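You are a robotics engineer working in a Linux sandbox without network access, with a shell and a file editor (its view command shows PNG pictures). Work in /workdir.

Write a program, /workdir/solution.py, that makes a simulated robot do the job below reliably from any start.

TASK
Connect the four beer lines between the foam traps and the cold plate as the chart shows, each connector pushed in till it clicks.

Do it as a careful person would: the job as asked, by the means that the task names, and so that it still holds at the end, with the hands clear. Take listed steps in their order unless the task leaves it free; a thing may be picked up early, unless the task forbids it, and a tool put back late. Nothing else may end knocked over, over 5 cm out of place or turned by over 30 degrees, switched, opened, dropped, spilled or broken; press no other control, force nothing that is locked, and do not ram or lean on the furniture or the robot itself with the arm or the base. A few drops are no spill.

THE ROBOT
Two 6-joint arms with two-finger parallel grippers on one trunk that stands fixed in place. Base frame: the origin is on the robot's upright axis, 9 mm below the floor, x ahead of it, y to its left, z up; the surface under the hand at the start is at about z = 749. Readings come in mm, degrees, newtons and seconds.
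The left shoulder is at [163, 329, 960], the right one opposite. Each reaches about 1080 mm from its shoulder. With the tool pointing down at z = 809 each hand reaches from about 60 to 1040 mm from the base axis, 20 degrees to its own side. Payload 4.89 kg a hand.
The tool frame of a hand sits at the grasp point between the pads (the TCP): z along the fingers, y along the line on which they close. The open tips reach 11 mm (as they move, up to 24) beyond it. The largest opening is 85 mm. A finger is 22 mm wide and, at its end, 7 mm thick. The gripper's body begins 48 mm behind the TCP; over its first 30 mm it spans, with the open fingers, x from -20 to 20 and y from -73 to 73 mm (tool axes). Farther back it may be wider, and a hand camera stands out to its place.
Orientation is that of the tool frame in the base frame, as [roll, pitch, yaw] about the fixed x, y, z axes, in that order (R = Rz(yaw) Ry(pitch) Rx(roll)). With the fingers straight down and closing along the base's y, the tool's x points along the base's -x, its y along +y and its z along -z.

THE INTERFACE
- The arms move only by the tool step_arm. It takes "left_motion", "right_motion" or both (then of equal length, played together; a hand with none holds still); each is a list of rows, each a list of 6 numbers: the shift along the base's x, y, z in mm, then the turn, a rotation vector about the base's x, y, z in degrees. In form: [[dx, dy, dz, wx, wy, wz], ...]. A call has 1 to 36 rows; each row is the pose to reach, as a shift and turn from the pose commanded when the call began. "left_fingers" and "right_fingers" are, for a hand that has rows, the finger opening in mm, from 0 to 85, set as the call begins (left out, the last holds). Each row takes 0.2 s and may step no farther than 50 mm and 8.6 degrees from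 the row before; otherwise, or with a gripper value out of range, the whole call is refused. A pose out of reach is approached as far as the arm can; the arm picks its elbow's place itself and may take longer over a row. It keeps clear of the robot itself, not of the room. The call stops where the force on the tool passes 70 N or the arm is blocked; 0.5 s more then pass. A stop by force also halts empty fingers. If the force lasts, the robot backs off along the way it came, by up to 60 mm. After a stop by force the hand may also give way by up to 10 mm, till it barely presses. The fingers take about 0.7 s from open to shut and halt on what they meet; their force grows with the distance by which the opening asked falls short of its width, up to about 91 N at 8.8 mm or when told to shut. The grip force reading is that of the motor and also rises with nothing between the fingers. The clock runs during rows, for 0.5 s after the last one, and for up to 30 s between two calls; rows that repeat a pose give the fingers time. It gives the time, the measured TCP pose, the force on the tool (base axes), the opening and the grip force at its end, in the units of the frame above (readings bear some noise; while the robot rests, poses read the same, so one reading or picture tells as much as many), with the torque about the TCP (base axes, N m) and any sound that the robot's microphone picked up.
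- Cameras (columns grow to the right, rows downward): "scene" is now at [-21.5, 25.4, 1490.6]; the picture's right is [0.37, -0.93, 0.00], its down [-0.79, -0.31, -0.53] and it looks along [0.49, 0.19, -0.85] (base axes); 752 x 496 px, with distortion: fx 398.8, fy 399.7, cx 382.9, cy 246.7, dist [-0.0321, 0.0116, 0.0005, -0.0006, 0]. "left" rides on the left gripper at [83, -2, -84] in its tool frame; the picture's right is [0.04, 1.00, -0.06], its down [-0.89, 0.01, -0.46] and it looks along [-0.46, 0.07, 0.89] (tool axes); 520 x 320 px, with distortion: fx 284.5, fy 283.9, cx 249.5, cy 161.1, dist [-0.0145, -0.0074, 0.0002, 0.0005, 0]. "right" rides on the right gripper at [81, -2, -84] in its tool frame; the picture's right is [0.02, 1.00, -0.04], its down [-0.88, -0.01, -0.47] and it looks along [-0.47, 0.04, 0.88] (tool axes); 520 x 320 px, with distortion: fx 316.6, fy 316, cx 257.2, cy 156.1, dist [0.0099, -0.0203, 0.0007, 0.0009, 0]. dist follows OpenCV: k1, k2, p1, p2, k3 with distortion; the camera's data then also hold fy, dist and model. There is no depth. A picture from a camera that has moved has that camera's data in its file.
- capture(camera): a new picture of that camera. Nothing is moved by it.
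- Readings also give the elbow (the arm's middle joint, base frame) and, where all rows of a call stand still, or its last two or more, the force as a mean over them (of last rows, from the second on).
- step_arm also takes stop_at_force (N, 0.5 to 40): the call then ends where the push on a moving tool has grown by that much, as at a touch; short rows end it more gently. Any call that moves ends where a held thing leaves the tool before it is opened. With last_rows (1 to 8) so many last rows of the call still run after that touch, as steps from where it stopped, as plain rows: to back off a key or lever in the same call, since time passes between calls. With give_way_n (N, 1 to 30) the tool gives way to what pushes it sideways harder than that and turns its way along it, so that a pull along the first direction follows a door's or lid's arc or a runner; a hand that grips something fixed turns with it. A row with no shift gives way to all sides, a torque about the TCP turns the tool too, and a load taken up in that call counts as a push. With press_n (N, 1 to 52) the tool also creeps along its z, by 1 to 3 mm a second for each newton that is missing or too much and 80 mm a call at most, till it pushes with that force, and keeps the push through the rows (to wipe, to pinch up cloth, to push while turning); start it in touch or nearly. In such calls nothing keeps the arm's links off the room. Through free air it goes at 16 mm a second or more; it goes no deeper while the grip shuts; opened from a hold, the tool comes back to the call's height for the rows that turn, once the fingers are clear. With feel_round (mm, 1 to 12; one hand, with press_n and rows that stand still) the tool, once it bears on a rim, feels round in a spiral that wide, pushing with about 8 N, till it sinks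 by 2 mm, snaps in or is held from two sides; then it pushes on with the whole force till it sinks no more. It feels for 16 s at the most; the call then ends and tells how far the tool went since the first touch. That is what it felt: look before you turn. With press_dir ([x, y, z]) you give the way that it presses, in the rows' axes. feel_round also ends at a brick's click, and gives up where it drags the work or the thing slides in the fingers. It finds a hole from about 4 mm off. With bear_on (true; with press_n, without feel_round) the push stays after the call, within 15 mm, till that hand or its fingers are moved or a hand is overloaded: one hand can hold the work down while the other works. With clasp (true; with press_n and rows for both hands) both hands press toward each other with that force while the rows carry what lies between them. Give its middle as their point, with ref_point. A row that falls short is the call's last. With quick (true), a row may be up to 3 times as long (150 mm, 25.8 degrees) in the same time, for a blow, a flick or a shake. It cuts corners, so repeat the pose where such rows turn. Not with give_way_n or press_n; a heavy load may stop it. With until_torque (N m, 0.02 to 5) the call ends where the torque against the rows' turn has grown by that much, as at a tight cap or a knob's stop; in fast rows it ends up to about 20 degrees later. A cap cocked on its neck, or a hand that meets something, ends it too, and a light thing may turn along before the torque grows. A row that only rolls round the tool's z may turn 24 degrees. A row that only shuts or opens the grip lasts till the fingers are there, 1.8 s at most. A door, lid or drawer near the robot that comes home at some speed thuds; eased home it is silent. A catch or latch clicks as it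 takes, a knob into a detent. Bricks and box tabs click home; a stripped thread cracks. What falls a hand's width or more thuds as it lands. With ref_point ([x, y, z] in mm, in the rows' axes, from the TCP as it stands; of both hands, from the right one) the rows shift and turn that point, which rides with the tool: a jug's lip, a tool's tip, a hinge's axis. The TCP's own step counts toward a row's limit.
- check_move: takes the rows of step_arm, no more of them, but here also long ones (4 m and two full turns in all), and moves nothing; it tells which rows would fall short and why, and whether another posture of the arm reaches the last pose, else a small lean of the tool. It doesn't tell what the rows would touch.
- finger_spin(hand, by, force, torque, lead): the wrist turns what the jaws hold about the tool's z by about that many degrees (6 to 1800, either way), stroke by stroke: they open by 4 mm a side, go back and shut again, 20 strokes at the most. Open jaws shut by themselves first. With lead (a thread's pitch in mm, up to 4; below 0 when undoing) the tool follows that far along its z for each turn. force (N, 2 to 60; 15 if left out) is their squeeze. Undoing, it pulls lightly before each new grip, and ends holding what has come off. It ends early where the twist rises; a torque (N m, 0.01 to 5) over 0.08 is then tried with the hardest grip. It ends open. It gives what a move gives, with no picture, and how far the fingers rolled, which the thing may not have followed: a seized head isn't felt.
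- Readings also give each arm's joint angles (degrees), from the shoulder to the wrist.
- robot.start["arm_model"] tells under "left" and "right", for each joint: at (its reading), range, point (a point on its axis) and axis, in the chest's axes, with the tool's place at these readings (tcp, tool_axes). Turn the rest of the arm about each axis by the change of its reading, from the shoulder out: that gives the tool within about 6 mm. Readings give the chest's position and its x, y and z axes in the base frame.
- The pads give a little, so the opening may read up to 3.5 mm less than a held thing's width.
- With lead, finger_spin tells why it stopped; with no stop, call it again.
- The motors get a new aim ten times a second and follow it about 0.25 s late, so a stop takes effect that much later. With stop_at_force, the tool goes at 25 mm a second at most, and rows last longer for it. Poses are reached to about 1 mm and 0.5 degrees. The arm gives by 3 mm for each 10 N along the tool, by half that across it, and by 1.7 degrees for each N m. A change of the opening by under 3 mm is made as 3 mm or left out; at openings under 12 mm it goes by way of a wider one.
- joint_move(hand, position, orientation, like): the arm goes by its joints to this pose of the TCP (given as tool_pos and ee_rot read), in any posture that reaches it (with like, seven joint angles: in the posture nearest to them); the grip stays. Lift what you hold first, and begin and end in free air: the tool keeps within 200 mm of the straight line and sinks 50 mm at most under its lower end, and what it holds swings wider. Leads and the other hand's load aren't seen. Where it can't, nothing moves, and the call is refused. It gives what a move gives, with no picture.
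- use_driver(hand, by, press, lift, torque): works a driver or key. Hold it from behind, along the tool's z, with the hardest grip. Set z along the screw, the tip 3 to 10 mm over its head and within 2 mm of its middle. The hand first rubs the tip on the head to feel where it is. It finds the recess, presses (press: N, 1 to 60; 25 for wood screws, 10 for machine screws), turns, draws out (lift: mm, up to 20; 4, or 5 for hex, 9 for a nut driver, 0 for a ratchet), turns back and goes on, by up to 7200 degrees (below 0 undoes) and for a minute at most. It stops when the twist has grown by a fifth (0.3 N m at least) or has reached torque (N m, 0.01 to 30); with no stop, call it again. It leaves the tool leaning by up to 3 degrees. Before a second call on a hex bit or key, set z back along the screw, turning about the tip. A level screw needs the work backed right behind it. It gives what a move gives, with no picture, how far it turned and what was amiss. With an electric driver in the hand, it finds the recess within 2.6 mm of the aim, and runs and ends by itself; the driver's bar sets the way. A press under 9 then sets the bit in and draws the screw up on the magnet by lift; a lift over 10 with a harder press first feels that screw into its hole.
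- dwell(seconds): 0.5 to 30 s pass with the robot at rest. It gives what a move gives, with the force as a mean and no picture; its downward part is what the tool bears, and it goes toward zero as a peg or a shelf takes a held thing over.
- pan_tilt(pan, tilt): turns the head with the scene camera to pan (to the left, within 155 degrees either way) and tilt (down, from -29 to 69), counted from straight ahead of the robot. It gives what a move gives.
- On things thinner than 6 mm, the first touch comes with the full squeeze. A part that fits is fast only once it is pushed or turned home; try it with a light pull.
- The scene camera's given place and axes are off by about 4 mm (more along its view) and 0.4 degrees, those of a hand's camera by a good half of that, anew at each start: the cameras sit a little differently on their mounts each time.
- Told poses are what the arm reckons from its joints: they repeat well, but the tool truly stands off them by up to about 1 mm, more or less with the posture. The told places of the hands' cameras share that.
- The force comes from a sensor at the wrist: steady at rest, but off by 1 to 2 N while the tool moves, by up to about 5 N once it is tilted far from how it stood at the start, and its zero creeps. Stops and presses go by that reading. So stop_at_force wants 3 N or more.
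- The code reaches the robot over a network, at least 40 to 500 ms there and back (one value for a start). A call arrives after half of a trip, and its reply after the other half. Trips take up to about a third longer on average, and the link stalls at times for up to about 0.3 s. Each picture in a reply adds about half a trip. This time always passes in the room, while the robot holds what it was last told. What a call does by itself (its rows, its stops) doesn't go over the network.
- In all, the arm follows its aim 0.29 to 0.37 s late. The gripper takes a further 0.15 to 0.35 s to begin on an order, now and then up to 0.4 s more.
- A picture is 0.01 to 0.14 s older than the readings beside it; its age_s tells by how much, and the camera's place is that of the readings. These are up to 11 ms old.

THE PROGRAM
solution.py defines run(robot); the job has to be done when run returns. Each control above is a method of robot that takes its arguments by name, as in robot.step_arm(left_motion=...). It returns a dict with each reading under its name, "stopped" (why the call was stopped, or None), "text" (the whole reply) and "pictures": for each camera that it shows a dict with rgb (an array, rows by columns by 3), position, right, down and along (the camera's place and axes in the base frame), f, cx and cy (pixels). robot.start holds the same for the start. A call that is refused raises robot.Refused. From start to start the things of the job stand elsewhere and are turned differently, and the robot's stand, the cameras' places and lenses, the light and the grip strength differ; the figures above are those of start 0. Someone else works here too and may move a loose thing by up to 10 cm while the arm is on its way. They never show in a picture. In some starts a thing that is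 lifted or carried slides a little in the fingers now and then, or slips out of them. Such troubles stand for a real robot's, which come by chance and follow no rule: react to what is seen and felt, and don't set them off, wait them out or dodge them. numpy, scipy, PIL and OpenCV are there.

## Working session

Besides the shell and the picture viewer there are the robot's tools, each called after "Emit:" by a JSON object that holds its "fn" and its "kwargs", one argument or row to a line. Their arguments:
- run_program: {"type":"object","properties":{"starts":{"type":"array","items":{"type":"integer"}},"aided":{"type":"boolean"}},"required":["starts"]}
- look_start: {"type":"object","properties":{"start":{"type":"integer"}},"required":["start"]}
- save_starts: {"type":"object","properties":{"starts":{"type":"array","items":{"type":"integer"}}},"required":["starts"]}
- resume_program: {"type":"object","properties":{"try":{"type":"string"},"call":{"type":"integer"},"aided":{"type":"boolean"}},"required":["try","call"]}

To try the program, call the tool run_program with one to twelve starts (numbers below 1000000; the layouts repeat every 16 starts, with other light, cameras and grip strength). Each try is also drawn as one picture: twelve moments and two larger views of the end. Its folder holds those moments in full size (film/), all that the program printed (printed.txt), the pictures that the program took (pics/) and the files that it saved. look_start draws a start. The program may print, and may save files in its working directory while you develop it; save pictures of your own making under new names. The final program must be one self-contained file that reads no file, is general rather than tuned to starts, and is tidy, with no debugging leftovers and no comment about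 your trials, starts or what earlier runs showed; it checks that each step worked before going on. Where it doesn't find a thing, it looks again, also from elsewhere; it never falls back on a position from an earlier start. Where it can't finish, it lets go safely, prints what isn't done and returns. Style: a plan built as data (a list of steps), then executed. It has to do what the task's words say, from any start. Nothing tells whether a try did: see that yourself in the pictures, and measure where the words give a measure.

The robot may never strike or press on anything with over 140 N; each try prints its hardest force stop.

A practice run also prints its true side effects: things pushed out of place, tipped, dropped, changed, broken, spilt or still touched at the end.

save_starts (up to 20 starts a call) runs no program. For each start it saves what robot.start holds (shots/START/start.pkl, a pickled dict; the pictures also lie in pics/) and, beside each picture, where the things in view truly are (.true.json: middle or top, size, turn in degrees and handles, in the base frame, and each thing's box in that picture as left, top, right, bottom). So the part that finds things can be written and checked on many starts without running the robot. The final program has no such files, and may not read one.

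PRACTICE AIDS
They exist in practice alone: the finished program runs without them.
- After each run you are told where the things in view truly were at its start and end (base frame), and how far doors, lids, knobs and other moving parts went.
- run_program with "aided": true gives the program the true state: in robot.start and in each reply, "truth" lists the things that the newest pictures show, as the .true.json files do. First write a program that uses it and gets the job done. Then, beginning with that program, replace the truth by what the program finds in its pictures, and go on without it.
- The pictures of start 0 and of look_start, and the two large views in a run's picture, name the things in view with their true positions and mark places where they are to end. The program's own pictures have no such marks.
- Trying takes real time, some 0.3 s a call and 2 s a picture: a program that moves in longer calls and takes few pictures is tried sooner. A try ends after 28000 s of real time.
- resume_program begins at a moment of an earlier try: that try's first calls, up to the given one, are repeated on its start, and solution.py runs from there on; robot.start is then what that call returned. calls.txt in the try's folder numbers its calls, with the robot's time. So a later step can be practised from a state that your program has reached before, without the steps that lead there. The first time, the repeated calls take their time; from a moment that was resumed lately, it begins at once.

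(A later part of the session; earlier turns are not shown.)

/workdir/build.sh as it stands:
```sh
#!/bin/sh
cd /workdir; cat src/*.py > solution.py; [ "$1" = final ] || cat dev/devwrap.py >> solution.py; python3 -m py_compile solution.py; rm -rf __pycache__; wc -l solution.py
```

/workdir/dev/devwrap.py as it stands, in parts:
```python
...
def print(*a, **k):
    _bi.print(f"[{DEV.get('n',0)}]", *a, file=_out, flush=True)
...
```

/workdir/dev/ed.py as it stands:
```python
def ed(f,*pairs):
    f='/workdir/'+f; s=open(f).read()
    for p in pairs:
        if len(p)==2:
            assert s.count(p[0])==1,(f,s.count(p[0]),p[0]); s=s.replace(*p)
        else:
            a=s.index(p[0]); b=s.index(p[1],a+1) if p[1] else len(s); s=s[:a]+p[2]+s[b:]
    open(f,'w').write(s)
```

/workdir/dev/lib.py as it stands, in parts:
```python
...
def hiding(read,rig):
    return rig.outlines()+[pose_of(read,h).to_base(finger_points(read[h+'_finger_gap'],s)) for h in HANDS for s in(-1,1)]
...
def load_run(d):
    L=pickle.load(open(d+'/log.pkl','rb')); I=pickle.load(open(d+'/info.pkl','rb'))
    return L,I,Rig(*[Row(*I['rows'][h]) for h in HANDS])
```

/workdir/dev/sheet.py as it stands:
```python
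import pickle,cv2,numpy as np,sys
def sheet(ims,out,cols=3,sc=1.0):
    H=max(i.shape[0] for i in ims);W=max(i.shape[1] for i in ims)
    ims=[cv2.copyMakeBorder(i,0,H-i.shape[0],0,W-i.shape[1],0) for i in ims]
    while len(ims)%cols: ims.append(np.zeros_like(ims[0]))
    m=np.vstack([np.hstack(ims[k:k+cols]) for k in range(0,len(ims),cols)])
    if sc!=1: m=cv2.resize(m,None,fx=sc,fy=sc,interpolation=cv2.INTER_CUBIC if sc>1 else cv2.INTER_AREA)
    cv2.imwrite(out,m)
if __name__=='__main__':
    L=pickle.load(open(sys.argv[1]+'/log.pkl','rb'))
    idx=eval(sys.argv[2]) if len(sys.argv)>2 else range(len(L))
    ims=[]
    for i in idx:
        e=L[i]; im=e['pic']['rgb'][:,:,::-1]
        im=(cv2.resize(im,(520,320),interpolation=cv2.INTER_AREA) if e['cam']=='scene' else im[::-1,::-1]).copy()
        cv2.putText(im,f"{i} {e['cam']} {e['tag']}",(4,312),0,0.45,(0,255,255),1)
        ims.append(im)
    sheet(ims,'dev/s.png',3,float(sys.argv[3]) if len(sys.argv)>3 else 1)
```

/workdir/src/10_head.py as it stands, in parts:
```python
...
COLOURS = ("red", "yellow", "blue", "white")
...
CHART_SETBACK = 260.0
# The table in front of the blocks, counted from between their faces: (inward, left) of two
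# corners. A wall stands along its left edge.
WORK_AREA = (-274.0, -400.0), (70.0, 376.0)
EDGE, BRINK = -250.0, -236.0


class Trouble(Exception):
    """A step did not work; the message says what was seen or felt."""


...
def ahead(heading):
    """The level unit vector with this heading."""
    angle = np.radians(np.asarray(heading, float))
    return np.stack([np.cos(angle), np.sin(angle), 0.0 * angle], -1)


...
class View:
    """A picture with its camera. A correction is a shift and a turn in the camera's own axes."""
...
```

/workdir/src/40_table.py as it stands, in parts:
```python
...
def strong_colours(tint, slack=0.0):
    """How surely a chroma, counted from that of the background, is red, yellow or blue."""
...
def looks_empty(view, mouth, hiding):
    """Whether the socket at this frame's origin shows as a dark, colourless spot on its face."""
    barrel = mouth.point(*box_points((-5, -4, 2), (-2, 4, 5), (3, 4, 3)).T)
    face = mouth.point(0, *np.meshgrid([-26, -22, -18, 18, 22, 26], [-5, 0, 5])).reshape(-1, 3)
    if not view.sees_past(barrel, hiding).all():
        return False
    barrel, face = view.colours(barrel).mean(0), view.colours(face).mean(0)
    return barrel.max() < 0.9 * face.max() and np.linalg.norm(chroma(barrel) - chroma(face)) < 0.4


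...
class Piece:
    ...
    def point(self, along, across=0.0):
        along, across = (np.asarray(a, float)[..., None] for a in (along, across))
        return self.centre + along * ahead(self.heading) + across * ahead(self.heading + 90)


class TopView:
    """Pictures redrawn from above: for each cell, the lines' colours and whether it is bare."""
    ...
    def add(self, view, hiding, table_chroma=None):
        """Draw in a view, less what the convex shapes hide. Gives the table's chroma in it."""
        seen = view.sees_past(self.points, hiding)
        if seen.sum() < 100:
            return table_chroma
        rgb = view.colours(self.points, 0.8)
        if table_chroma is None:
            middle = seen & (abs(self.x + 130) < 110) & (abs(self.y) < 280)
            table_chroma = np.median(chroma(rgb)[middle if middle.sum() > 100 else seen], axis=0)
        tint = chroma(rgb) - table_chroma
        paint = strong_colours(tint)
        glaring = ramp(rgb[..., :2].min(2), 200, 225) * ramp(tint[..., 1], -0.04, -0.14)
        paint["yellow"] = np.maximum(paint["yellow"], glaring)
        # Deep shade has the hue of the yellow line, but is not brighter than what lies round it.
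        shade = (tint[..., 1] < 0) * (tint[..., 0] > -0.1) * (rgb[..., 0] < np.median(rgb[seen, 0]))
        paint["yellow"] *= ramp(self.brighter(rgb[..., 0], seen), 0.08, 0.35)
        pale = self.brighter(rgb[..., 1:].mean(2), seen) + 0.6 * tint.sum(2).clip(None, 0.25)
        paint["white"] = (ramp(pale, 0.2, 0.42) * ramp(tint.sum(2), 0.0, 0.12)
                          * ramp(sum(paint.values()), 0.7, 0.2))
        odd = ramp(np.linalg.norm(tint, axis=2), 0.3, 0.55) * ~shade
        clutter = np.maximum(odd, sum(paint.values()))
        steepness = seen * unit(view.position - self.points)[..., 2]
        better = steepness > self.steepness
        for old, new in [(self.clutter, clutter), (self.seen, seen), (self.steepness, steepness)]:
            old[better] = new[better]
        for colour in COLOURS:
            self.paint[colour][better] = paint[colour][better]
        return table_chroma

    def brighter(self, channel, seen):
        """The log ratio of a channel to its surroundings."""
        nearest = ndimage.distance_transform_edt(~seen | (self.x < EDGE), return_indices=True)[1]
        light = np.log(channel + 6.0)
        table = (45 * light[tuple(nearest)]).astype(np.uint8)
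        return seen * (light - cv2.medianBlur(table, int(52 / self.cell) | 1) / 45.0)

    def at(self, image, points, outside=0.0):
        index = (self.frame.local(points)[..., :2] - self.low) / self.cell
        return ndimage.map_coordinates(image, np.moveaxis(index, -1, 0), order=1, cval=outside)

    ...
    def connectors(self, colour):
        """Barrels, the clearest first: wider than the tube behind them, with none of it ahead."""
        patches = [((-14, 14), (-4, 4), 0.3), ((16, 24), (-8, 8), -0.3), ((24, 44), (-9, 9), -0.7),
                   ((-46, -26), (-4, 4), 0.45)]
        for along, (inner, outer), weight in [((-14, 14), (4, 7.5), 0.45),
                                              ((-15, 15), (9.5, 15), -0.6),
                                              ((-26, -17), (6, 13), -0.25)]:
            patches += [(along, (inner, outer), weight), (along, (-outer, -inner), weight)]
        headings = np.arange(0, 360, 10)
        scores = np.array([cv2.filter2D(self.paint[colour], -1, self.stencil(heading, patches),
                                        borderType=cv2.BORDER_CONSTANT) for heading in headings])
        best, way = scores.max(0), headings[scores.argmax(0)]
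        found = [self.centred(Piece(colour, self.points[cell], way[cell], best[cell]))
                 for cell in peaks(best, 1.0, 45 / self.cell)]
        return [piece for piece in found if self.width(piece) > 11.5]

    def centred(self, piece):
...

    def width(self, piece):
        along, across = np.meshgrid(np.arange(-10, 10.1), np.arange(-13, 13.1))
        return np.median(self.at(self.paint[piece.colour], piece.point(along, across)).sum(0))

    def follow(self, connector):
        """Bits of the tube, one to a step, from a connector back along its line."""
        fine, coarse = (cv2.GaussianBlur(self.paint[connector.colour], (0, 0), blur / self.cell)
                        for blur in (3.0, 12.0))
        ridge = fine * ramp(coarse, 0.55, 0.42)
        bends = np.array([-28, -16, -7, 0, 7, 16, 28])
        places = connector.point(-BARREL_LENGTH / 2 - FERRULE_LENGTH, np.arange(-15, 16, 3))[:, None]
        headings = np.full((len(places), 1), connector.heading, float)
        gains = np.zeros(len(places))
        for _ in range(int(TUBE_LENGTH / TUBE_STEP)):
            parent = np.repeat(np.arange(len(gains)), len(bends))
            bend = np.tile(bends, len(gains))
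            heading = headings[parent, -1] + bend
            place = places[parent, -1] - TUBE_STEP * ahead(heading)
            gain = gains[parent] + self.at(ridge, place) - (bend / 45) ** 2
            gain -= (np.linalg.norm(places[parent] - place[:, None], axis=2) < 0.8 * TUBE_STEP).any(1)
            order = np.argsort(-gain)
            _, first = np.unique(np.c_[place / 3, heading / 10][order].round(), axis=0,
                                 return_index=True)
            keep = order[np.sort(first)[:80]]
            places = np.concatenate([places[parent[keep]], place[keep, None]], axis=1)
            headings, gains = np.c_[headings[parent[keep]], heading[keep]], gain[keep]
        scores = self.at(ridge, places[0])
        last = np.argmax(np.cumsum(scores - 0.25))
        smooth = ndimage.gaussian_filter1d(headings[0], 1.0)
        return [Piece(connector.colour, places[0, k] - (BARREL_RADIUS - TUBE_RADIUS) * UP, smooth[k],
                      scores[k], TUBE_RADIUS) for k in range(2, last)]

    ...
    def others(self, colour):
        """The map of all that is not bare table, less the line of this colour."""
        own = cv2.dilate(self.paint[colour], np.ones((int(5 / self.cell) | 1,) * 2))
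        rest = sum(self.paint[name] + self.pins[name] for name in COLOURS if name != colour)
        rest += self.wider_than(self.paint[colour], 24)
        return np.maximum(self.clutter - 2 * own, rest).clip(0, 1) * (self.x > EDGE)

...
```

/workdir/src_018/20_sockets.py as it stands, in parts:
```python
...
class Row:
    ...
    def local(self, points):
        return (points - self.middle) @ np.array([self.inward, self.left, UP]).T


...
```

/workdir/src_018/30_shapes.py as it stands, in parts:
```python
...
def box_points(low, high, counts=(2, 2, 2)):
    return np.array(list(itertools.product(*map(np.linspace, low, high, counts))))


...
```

View /workdir/dev/s.png

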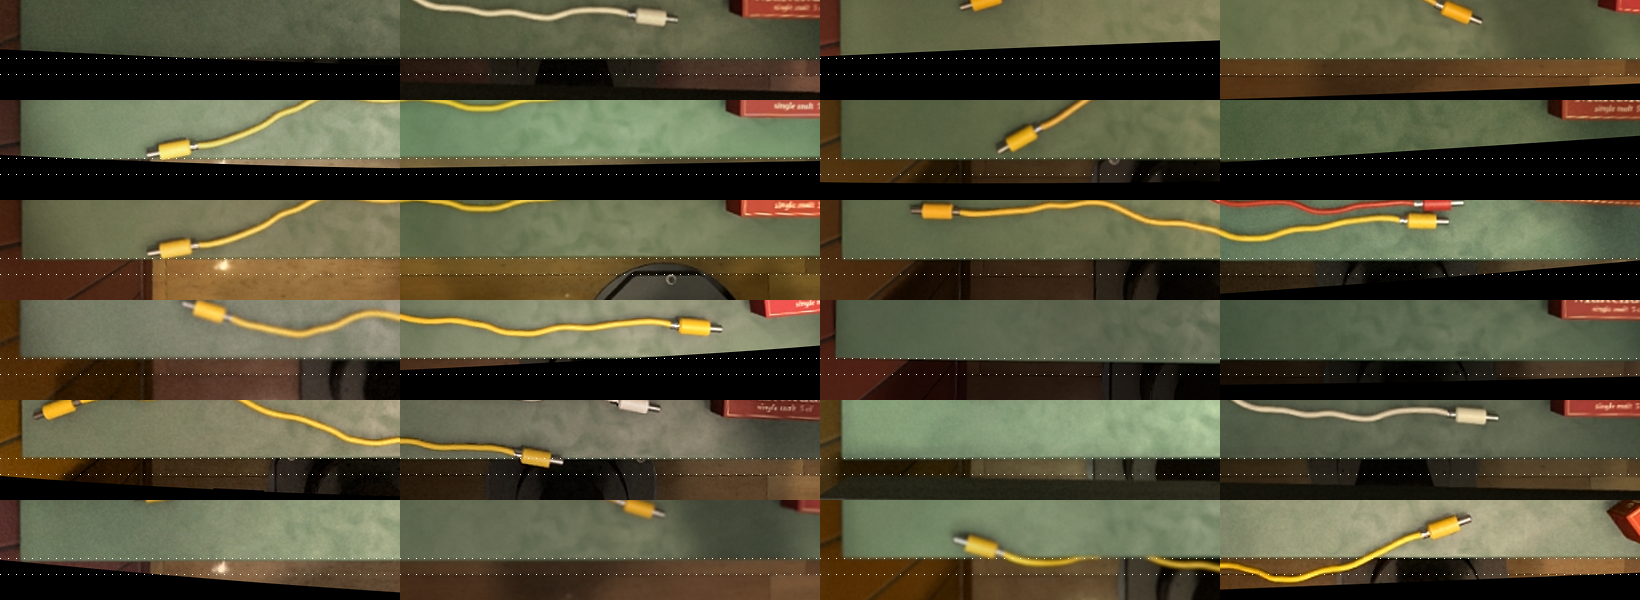

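```bash
cd /workdir && PYTHONPATH=dev:$PYTHONPATH python3 - <<'E'
from ed import ed
ed('src/10_head.py',('# The table in front of the blocks, counted','\n\nclass Trouble','''# The table in front of the blocks, counted from between their faces: (inward, left) of two
# corners of what is mapped. A wall stands along the left side; the front edge is open.
WORK_AREA = (-274.0, -400.0), (70.0, 376.0)
EDGE = -258.0
BRINK = EDGE + 22
'''))
ed('src/40_table.py',
 ('''        paint = strong_colours(tint)
''','''        paint = strong_colours(tint)
        paint["red"] *= self.x > EDGE  # the floor has a like hue
'''),
 ('(self.x < EDGE)','(self.x < EDGE + 8)'),
 ('.clip(0, 1) * (self.x > EDGE)','.clip(0, 1) * (self.x > EDGE + 8)'),
 ('''        return [piece for piece in found if self.width(piece) > 11.5]''','''        return [piece for piece in found
                if self.width(piece) > 11.5 and self.frame.local(piece.centre)[0] > EDGE - 4]'''),
 ('box_points((-5, -4, 2), (-2, 4, 5), (3, 4, 3))','box_points((-3.5, -4, 2), (-0.5, 4, 5), (3, 4, 3))'))
E
grep -n "EDGE" src/*.py; ./build.sh; (python3 dev/t_reg.py runs/018* > /tmp/r18.txt &  python3 dev/t_reg.py runs/019* > /tmp/r19.txt; wait); cat /tmp/r18.txt /tmp/r19.txt; cat dev/t_empty.py
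```

```text
src/10_head.py:39:EDGE = -258.0
src/10_head.py:40:BRINK = EDGE + 22
src/40_table.py:81:        paint["red"] *= self.x > EDGE  # the floor has a like hue
src/40_table.py:102:        nearest = ndimage.distance_transform_edt(~seen | (self.x < EDGE + 8), return_indices=True)[1]
src/40_table.py:153:                if self.width(piece) > 11.5 and self.frame.local(piece.centre)[0] > EDGE - 4]
src/40_table.py:215:        return np.maximum(self.clutter - 2 * own, rest).clip(0, 1) * (self.x > EDGE + 8)
1894 solution.py
false runs/018_start24 67 red [-185.7 -379.7    7.8] 1.07 13
false runs/018_start24 93 red [-185.8 -379.4    7.8] 1.04 13
false runs/018_start24 111 red [-185.9 -379.5    7.8] 1.02 13
false runs/018_start24 190 red [-185.3 -379.3    7.8] 1.1 13
false runs/018_start24 208 red [-185.9 -380.5    7.8] 1.06 13
false runs/018_start24 226 red [-208.8 -379.4    7.8] 1.07 13
false runs/018_start24 244 red [-208.8 -379.1    7.8] 1.06 13
false runs/018_start24 263 red [-208.9 -379.2    7.8] 1.12 13
false runs/018_start24 355 red [-208.9 -379.4    7.8] 1.12 13
false runs/018_start24 475 red [-185.5 -379.7    7.8] 1.06 13
false runs/018_start24 540 red [-208.7 -379.4    7.8] 1.04 13
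false runs/018_start24 559 red [-208.8 -379.3    7.8] 1.06 13
false runs/018_start24 658 red [-185.  -378.7    7.8] 1.09 12
miss runs/018_start25 58 blue [ -9.3 207.    7.6] 7.0
miss runs/018_start25 78 blue [ -9.3 207.    7.6] 7.0
false runs/018_start28 61 red [-184.  -378.2    7.8] 1.14 13
false runs/018_start28 79 red [-184.  -378.5    7.8] 1.15 13
false runs/018_start28 159 red [-184.1 -376.2    7.8] 1.15 13
false runs/018_start28 240 red [-183.9 -379.5    7.8] 1.15 13
false runs/018_start28 258 red [-183.9 -379.2    7.8] 1.15 13
false runs/018_start28 340 red [-183.7 -379.1    7.8] 1.14 13
false runs/018_start28 422 red [-184.1 -377.6    7.8] 1.12 13
false runs/018_start29 59 red [-182.1 -377.9    7.8] 1.03 14
false runs/018_start29 80 red [-181.7 -378.4    7.8] 1.07 14
false runs/018_start29 161 red [-181.5 -377.6    7.8] 1.07 14
false runs/018_start29 181 red [-181.6 -377.6    7.8] 1.05 14
miss runs/018_start29 181 red [-149.2 -142.2    9.8] 11.0
false runs/018_start29 216 red [-181.7 -378.8    7.8] 1.17 14
miss runs/018_start29 216 white [-64.8  80.2   8.8] 483.0
miss runs/018_start29 216 white [-163.5 -401.7    8.8] 9.0
false runs/018_start29 237 red [-181.6 -378.5    7.8] 1.17 14
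miss runs/018_start29 237 white [-64.8  80.2   8.8] 483.0
miss runs/018_start29 237 white [-163.5 -401.7    8.8] 9.0
false runs/018_start29 258 red [-181.7 -378.9    7.8] 1.18 14
miss runs/018_start29 258 white [-64.8  80.2   8.8] 482.0
miss runs/018_start29 258 white [-163.5 -401.7    8.8] 9.0
false runs/018_start29 281 red [-182.2 -378.5    7.8] 1.09 14
false runs/018_start29 394 red [-181.9 -377.9    7.8] 1.03 14
false runs/018_start29 408 red [-182.  -378.1    7.8] 1.09 14
false runs/018_start29 422 red [-181.9 -378.7    7.8] 1.02 14
false runs/018_start29 514 red [-181.6 -378.3    7.8] 1.06 14
false runs/018_start29 588 red [-181.8 -377.3    7.8] 1.08 14
false runs/018_start31 134 red [-194.7 -378.3    7.8] 1.01 19
false runs/018_start31 159 red [-194.8 -377.2    7.8] 1.1 19
false runs/018_start31 184 red [-194.6 -378.     7.8] 1.01 19
false runs/018_start31 198 red [-194.7 -377.8    7.8] 1.0 19
false runs/018_start31 276 red [-194.7 -377.8    7.8] 1.05 19
false runs/018_start31 353 red [-195.  -378.     7.8] 1.08 19
false runs/018_start31 367 red [-194.6 -377.4    7.8] 1.0 19
false runs/018_start31 375 red [-194.8 -377.5    7.8] 1.04 19
false runs/018_start31 389 red [-194.7 -378.4    7.8] 1.08 19
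false runs/018_start31 408 red [-194.9 -378.     7.8] 1.02 19
false runs/018_start31 500 red [-194.7 -377.1    7.8] 1.03 19
miss runs/018_start58 401 white [-83.4 103.5   7.8] 416.0
383 10 [-2.   0.2  1.4] [1.  0.8 0.1] [-5.1 -2.   1. ]
false runs/019_start24 67 red [-185.2 -380.6    7.8] 1.12 13
false runs/019_start24 85 red [-208.7 -379.7    7.8] 1.07 13
false runs/019_start24 103 red [-185.1 -380.2    7.8] 1.09 12
false runs/019_start24 186 red [-208.8 -378.8    7.8] 1.07 12
false runs/019_start24 205 red [-185.3 -379.7    7.8] 1.09 12
false runs/019_start24 330 red [-185.2 -379.7    7.8] 1.07 13
false runs/019_start24 348 red [-185.3 -379.7    7.8] 1.06 13
false runs/019_start24 432 red [-185.3 -379.4    7.8] 1.07 12
false runs/019_start24 452 red [-185.1 -379.4    7.8] 1.1 12
false runs/019_start24 534 red [-185.2 -380.6    7.8] 1.11 12
miss runs/019_start25 58 blue [ -9.  206.9   7.3] 7.0
miss runs/019_start25 73 blue [ -9.  206.9   7.3] 7.0
false runs/019_start29 59 red [-182.5 -377.5    7.8] 1.04 14
false runs/019_start29 138 red [-182.4 -377.8    7.8] 1.12 14
false runs/019_start29 161 red [-182.4 -377.8    7.8] 1.09 14
false runs/019_start29 269 red [-182.5 -377.3    7.8] 1.13 13
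false runs/019_start29 295 red [-182.3 -377.3    7.8] 1.15 13
false runs/019_start29 385 red [-182.2 -377.8    7.8] 1.11 13
miss runs/019_start29 385 white [-314.6   66.1 -187.3] 361.0
false runs/019_start29 404 red [-182.2 -377.7    7.8] 1.11 13
miss runs/019_start29 404 white [-310.9  116.2 -143.3] 377.0
false runs/019_start29 424 red [-182.2 -378.     7.8] 1.11 14
false runs/019_start29 442 red [-182.2 -378.1    7.8] 1.09 14
false runs/019_start29 528 red [-182.7 -378.     7.8] 1.1 14
false runs/019_start60 61 red [-185.7 -378.6    7.8] 1.03 13
false runs/019_start60 79 red [-185.7 -378.8    7.8] 1.03 13
false runs/019_start60 155 red [-209.3 -378.4    7.8] 1.03 13
false runs/019_start60 253 red [-185.7 -378.8    7.8] 1.02 13
false runs/019_start60 271 red [-185.3 -378.4    7.8] 1.08 13
false runs/019_start60 351 red [-209.5 -378.7    7.8] 1.02 13
false runs/019_start60 430 red [-185.7 -378.6    7.8] 1.02 13
false runs/019_start61 62 red [-180.7 -378.6    7.8] 1.17 14
false runs/019_start61 143 red [-180.8 -378.5    7.8] 1.15 14
false runs/019_start61 161 red [-180.7 -378.8    7.8] 1.19 14
false runs/019_start61 244 red [-180.8 -377.4    7.8] 1.17 14
false runs/019_start61 268 red [-180.8 -377.7    7.8] 1.18 14
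miss runs/019_start61 268 red [-140.4 -141.7    9.8] 8.0
false runs/019_start61 294 red [-181.7 -378.6    7.8] 1.16 14
false runs/019_start61 312 red [-181.3 -378.5    7.8] 1.17 14
false runs/019_start61 329 red [-181.5 -378.5    7.8] 1.18 13
miss runs/019_start61 329 white [-98.4 204.8   8.8] 489.0
false runs/019_start61 337 red [-180.6 -377.6    7.8] 1.2 14
miss runs/019_start61 337 white [-98.4 204.8   8.8] 489.0
false runs/019_start61 359 red [-180.8 -377.9    7.8] 1.19 14
false runs/019_start61 378 red [-180.5 -378.5    7.8] 1.22 14
false runs/019_start61 398 red [-180.8 -378.1    7.8] 1.17 13
false runs/019_start61 509 red [-180.8 -378.3    7.8] 1.2 14
false runs/019_start61 586 red [-180.9 -377.8    7.8] 1.17 13
false runs/019_start63 58 red [-194.  -377.9    7.8] 1.01 18
false runs/019_start63 139 red [-194.3 -379.1    7.8] 1.04 18
false runs/019_start63 235 red [-194.4 -378.4    7.8] 1.03 18
false runs/019_start63 247 red [-194.  -378.     7.8] 1.04 18
false runs/019_start63 262 red [-194.  -378.2    7.8] 1.04 18
false runs/019_start63 278 red [-193.8 -377.9    7.8] 1.03 18
miss runs/019_start63 298 yellow [ -45.6 -306.1 -732.1] None
miss runs/019_start63 298 yellow [-436.9  -28.6 -687.1] None
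false runs/019_start63 377 red [-193.7 -377.3    7.8] 1.01 17
miss runs/019_start63 377 yellow [ -45.6 -306.1 -732.1] None
miss runs/019_start63 377 yellow [-436.9  -28.6 -687.1] None
false runs/019_start63 383 red [-192.2 -378.1    7.8] 1.0 18
false runs/019_start63 383 yellow [  55.9 -350.6    7.8] 1.19 2
miss runs/019_start63 383 yellow [ -45.6 -306.1 -732.1] 748.0
miss runs/019_start63 383 yellow [-436.9  -28.6 -687.1] 911.0
false runs/019_start63 389 red [-197.4 -378.9    7.8] 1.07 18
miss runs/019_start63 389 yellow [ -45.6 -306.1 -732.1] None
miss runs/019_start63 389 yellow [-436.9  -28.6 -687.1] None
false runs/019_start63 395 red [-195.2 -378.6    7.8] 1.1 18
miss runs/019_start63 395 yellow [ -45.6 -306.1 -732.1] None
miss runs/019_start63 395 yellow [-437.9  -28.6 -687.1] None
false runs/019_start63 401 red [-194.  -377.2    7.8] 1.01 18
miss runs/019_start63 401 yellow [ -45.6 -306.1 -732.1] None
miss runs/019_start63 401 yellow [-437.9  -28.6 -687.1] None
miss runs/019_start63 401 yellow [-436.9  -28.6 -687.1] None
false runs/019_start63 407 red [-192.4 -378.4    7.8] 1.06 18
false runs/019_start63 407 yellow [  56.6 -349.6    7.8] 1.0 3
miss runs/019_start63 407 yellow [ -45.6 -306.1 -732.1] 748.0
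miss runs/019_start63 407 yellow [-437.9  -28.6 -687.1] 911.0
false runs/019_start63 413 red [-197.5 -379.3    7.8] 1.06 18
miss runs/019_start63 413 yellow [ -45.6 -306.1 -732.1] None
miss runs/019_start63 413 yellow [-437.9  -28.6 -687.1] None
miss runs/019_start63 413 yellow [-436.9  -28.6 -687.1] None
false runs/019_start63 419 red [-195.  -379.1    7.8] 1.11 18
miss runs/019_start63 419 yellow [ -45.6 -306.1 -732.1] None
miss runs/019_start63 419 yellow [-437.9  -28.6 -687.1] None
false runs/019_start63 425 red [-193.9 -377.3    7.8] 1.01 18
miss runs/019_start63 425 yellow [ -45.6 -306.1 -732.1] None
miss runs/019_start63 425 yellow [-437.9  -28.6 -687.1] None
false runs/019_start63 431 red [-192.4 -378.1    7.8] 1.01 18
false runs/019_start63 431 yellow [  11.9 -344.8    7.8] 1.11 2
miss runs/019_start63 431 yellow [ -45.6 -306.1 -732.1] 743.0
miss runs/019_start63 431 yellow [-437.9  -28.6 -687.1] 886.0
false runs/019_start63 437 red [-197.5 -379.3    7.8] 1.06 19
miss runs/019_start63 437 yellow [ -45.6 -306.1 -732.1] None
miss runs/019_start63 437 yellow [-437.9  -28.6 -687.1] None
false runs/019_start63 443 red [-195.1 -378.9    7.8] 1.12 18
miss runs/019_start63 443 yellow [ -45.6 -306.1 -732.1] None
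miss runs/019_start63 443 yellow [-437.9  -28.6 -687.1] None
false runs/019_start63 449 red [-193.9 -376.9    7.8] 1.02 18
miss runs/019_start63 449 yellow [ -45.6 -306.1 -732.1] None
miss runs/019_start63 449 yellow [-437.9  -28.6 -687.1] None
false runs/019_start63 455 red [-192.3 -378.     7.8] 1.03 18
false runs/019_start63 455 yellow [  11.2 -344.4    7.8] 1.05 2
miss runs/019_start63 455 yellow [ -45.6 -306.1 -732.1] 743.0
miss runs/019_start63 455 yellow [-437.9  -28.6 -687.1] 886.0
false runs/019_start63 461 red [-197.4 -379.3    7.8] 1.05 18
miss runs/019_start63 461 yellow [ -45.6 -306.1 -732.1] None
miss runs/019_start63 461 yellow [-437.9  -28.6 -687.1] None
false runs/019_start63 467 red [-195.1 -378.7    7.8] 1.09 18
miss runs/019_start63 467 yellow [ -45.6 -306.1 -732.1] None
miss runs/019_start63 467 yellow [-437.9  -28.6 -687.1] None
false runs/019_start63 473 red [-193.9 -377.6    7.8] 1.02 18
miss runs/019_start63 473 yellow [ -45.6 -306.1 -732.1] None
miss runs/019_start63 473 yellow [-437.9  -28.6 -687.1] None
false runs/019_start63 479 red [-192.2 -378.     7.8] 1.04 18
false runs/019_start63 479 yellow [  11.7 -345.1    7.8] 1.09 2
miss runs/019_start63 479 yellow [ -45.6 -306.1 -732.1] 743.0
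miss runs/019_start63 479 yellow [-437.9  -28.6 -687.1] 886.0
false runs/019_start63 485 red [-197.4 -379.4    7.8] 1.09 18
miss runs/019_start63 485 yellow [ -45.6 -306.1 -732.1] None
miss runs/019_start63 485 yellow [-437.9  -28.6 -687.1] None
false runs/019_start63 491 red [-195.1 -378.9    7.8] 1.11 18
miss runs/019_start63 491 yellow [ -45.6 -306.1 -732.1] None
miss runs/019_start63 491 yellow [-437.9  -28.6 -687.1] None
false runs/019_start63 497 red [-193.9 -377.4    7.8] 1.01 17
miss runs/019_start63 497 yellow [ -45.6 -306.1 -732.1] None
miss runs/019_start63 497 yellow [-437.9  -28.6 -687.1] None
false runs/019_start63 503 red [-192.2 -378.2    7.8] 1.02 18
false runs/019_start63 503 yellow [  11.2 -344.6    7.8] 1.02 2
miss runs/019_start63 503 yellow [ -45.6 -306.1 -732.1] 743.0
miss runs/019_start63 503 yellow [-437.9  -28.6 -687.1] 886.0
false runs/019_start63 509 red [-197.6 -379.3    7.8] 1.08 18
miss runs/019_start63 509 yellow [ -45.6 -306.1 -732.1] None
miss runs/019_start63 509 yellow [-437.9  -28.6 -687.1] None
false runs/019_start72 61 red [-207.2 -378.8    7.8] 1.15 12
false runs/019_start72 85 red [-207.1 -377.5    7.8] 1.09 12
false runs/019_start72 103 red [-207.1 -377.5    7.8] 1.09 12
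false runs/019_start72 193 red [-184.3 -377.4    7.8] 1.04 12
false runs/019_start72 263 red [-184.  -377.4    7.8] 1.08 12
false runs/019_start72 271 red [-207.5 -378.     7.8] 1.12 12
false runs/019_start72 279 red [-207.3 -377.6    7.8] 1.12 12
false runs/019_start72 296 red [-207.5 -379.1    7.8] 1.16 12
false runs/019_start72 315 red [-207.  -376.8    7.8] 1.1 12
false runs/019_start72 356 red [-184.2 -377.3    7.8] 1.11 12
false runs/019_start72 374 red [-184.1 -377.5    7.8] 1.11 12
false runs/019_start72 450 red [-207.5 -379.5    7.8] 1.14 13
false runs/019_start72 469 red [-207.5 -379.5    7.8] 1.14 12
false runs/019_start72 546 red [-207.2 -379.4    7.8] 1.17 12
false runs/019_start73 58 red [-191.8 -390.7    7.8] 1.04 0
false runs/019_start73 73 red [-191.9 -390.7    7.8] 1.03 0
false runs/019_start73 96 red [-191.7 -390.7    7.8] 1.04 0
false runs/019_start73 175 red [-191.6 -390.7    7.8] 1.03 0
false runs/019_start73 251 red [-191.5 -390.7    7.8] 1.04 0
false runs/019_start73 326 red [-191.7 -390.8    7.8] 1.05 0
false runs/019_start73 402 red [-191.7 -390.7    7.8] 1.03 0
406 57 [-1.8 -0.1  1.4] [1.  0.9 0.1] [-4.7 -2.6  1. ]
from lib import *
import collections
H=collections.Counter()
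for d in sys.argv[1:]:
    L,I,rig=load_run(d)
    for e in L:
        if 'survey' not in e['stack'] or not e['truth']: continue
        h=e['cam']; v=View(e['pic'],e['corr']); F=hiding(e['read'],rig)[3:]
        for k in range(4):
            s=rig.socket(h,k); t=[t for t in e['truth'] if 'connector' in t['name'] and np.linalg.norm(np.array(t['centre'])-s+12*rig.frame.inward)<3.5]
            if t:
                first=next((x for x in np.arange(0,8,.5) if looks_empty(v,Row(s+x*rig.frame.inward,rig.frame.heading),F)),None)
                H[t[0]['name'][:3],first]+=1
for c in ('red','yel','blu','whi'): print(c,sorted(((k[1] if k[1] is not None else 99),n) for k,n in H.items() if k[0]==c))
```

```bash
cd /workdir && cat > dev/t_ring.py <<'E'
from lib import *
from multiprocessing import Pool
def one(d):
    out=[]
    try: L,I,rig=load_run(d)
    except Exception: return out
    tc={}
    S=[e for e in L if 'survey' in e['stack']]
    for a,b in list(zip(S[::2],S[1::2]))[:10]:
        top=TopView(rig.frame,*WORK_AREA,2.0)
        for f in (a,b): tc[f['cam']]=top.add(View(f['pic'],f['corr']),hiding(f['read'],rig),tc.get(f['cam']))
        if not a['truth']: continue
        T={(t['name'],tuple(t['centre'])) for f in (a,b) for t in f['truth'] or [] if 'connector' in t['name']}
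        for c in COLOURS:
            for q in top.connectors(c)[:4]:
                good=any(n.startswith(c) and np.linalg.norm((q.centre-p)[:2])<30 for n,p in T)
                ring=q.centre+np.arange(20,46,3)[:,None,None]*ahead(np.arange(0,360,5))
                s=top.at(top.seen,ring).sum()
                out.append((good,c,round(top.at(top.paint[c],ring).sum()/s,2),round(top.at(top.clutter.clip(0,1)*top.seen,ring).sum()/s,2),round(float(q.score),2),d,a['n'],rig.frame.local(q.centre)[:2].round().tolist()))
    return out
R=sum(Pool(os.cpu_count()).map(one,sys.argv[1:]),[])
for g in (True,False):
  for c in COLOURS:
    r=np.array([x[2:5] for x in R if x[0]==g and x[1]==c])
    if len(r): print(g,c,len(r),np.percentile(r,[0,5,50,95,100],axis=0).T.round(2).tolist())
for x in sorted([x for x in R if x[0]],key=lambda x:-x[2])[:6]: print(x)
for x in sorted([x for x in R if not x[0]],key=lambda x:x[2])[:6]: print(x)
E
nproc; python3 dev/t_ring.py runs/018* runs/019* runs/015*
```

```text
2
True red 286 [[0.01, 0.02, 0.03, 0.08, 0.09], [0.03, 0.03, 0.07, 0.21, 0.31], [1.0, 1.02, 1.46, 1.54, 1.57]]
True yellow 318 [[0.0, 0.01, 0.02, 0.08, 0.09], [0.03, 0.03, 0.05, 0.19, 0.22], [1.0, 1.05, 1.38, 1.53, 1.59]]
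True blue 210 [[0.02, 0.02, 0.03, 0.08, 0.08], [0.02, 0.03, 0.06, 0.21, 0.29], [1.01, 1.03, 1.43, 1.54, 1.57]]
True white 325 [[0.01, 0.03, 0.04, 0.08, 0.17], [0.03, 0.03, 0.07, 0.19, 0.47], [1.0, 1.05, 1.35, 1.51, 1.56]]
False red 109 [[0.01, 0.01, 0.41, 0.45, 0.49], [0.01, 0.01, 0.46, 0.54, 0.63], [1.0, 1.01, 1.09, 1.18, 1.2]]
False yellow 1 [[0.13, 0.13, 0.13, 0.13, 0.13], [0.15, 0.15, 0.15, 0.15, 0.15], [1.19, 1.19, 1.19, 1.19, 1.19]]
(True, 'white', 0.17, 0.47, 1.06, 'runs/018_start29', 216, [-162.0, -393.0])
(True, 'white', 0.16, 0.46, 1.05, 'runs/018_start29', 237, [-162.0, -393.0])
(True, 'white', 0.16, 0.46, 1.05, 'runs/018_start29', 258, [-162.0, -392.0])
(True, 'white', 0.13, 0.47, 1.27, 'runs/018_start29', 281, [-164.0, -376.0])
(True, 'red', 0.09, 0.1, 1.08, 'runs/018_start19', 399, [-15.0, -101.0])
(True, 'yellow', 0.09, 0.09, 1.08, 'runs/018_start24', 355, [-15.0, -46.0])
(False, 'red', 0.01, 0.01, 1.04, 'runs/019_start73', 58, [-192.0, -391.0])
(False, 'red', 0.01, 0.01, 1.03, 'runs/019_start73', 73, [-192.0, -391.0])
(False, 'red', 0.01, 0.01, 1.04, 'runs/019_start73', 96, [-192.0, -391.0])
(False, 'red', 0.01, 0.01, 1.03, 'runs/019_start73', 175, [-192.0, -391.0])
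(False, 'red', 0.01, 0.01, 1.04, 'runs/019_start73', 251, [-191.0, -391.0])
(False, 'red', 0.01, 0.01, 1.05, 'runs/019_start73', 326, [-192.0, -391.0])
```

```bash
cd /workdir && PYTHONPATH=dev:$PYTHONPATH python3 - <<'E'
from ed import ed
ed('src/40_table.py',
 ('''        return [piece for piece in found
                if self.width(piece) > 11.5 and self.frame.local(piece.centre)[0] > EDGE - 4]''','''        return [piece for piece in found if self.is_barrel(piece)]'''),
 ('    def width(self, piece):','    def follow(','''    def is_barrel(self, piece):
        """Whether a piece lies on the table, is wide enough, and is no part of a larger thing."""
        paint = self.paint[piece.colour]
        along, across = np.meshgrid(np.arange(-10, 10.1), np.arange(-13, 13.1))
        ring = piece.centre + np.arange(20, 46, 3)[:, None, None] * ahead(np.arange(0, 360, 5))
        return (self.frame.local(piece.centre)[0] > EDGE - 4
                and np.median(self.at(paint, piece.point(along, across)).sum(0)) > 11.5
                and self.at(paint, ring).sum() < 0.25 * self.at(self.seen, ring).sum())

'''))
E
./build.sh; python3 dev/t_empty.py runs/018* runs/019*
```

```text
1898 solution.py
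red [(5.0, 15), (5.5, 26), (6.0, 21), (6.5, 12), (7.0, 4), (7.5, 1), (99, 119)]
yel [(99, 126)]
blu [(3.5, 3), (4.0, 9), (4.5, 81), (5.0, 94), (5.5, 41), (6.0, 19), (6.5, 10), (7.0, 6)]
whi [(2.0, 1), (2.5, 7), (3.0, 1), (3.5, 1), (4.0, 3), (4.5, 6), (5.0, 7), (5.5, 10), (6.0, 4), (6.5, 1), (99, 95)]
```

```bash
cd /workdir && sed -i 's/box_points((-3.5, -4, 2), (-0.5, 4, 5), (3, 4, 3))/box_points((-4, -4, 2), (-1, 4, 5), (3, 4, 3))/' src/40_table.py && ./build.sh && rm -rf src_020 && cp -r src src_020
```

```text
1898 solution.py
```

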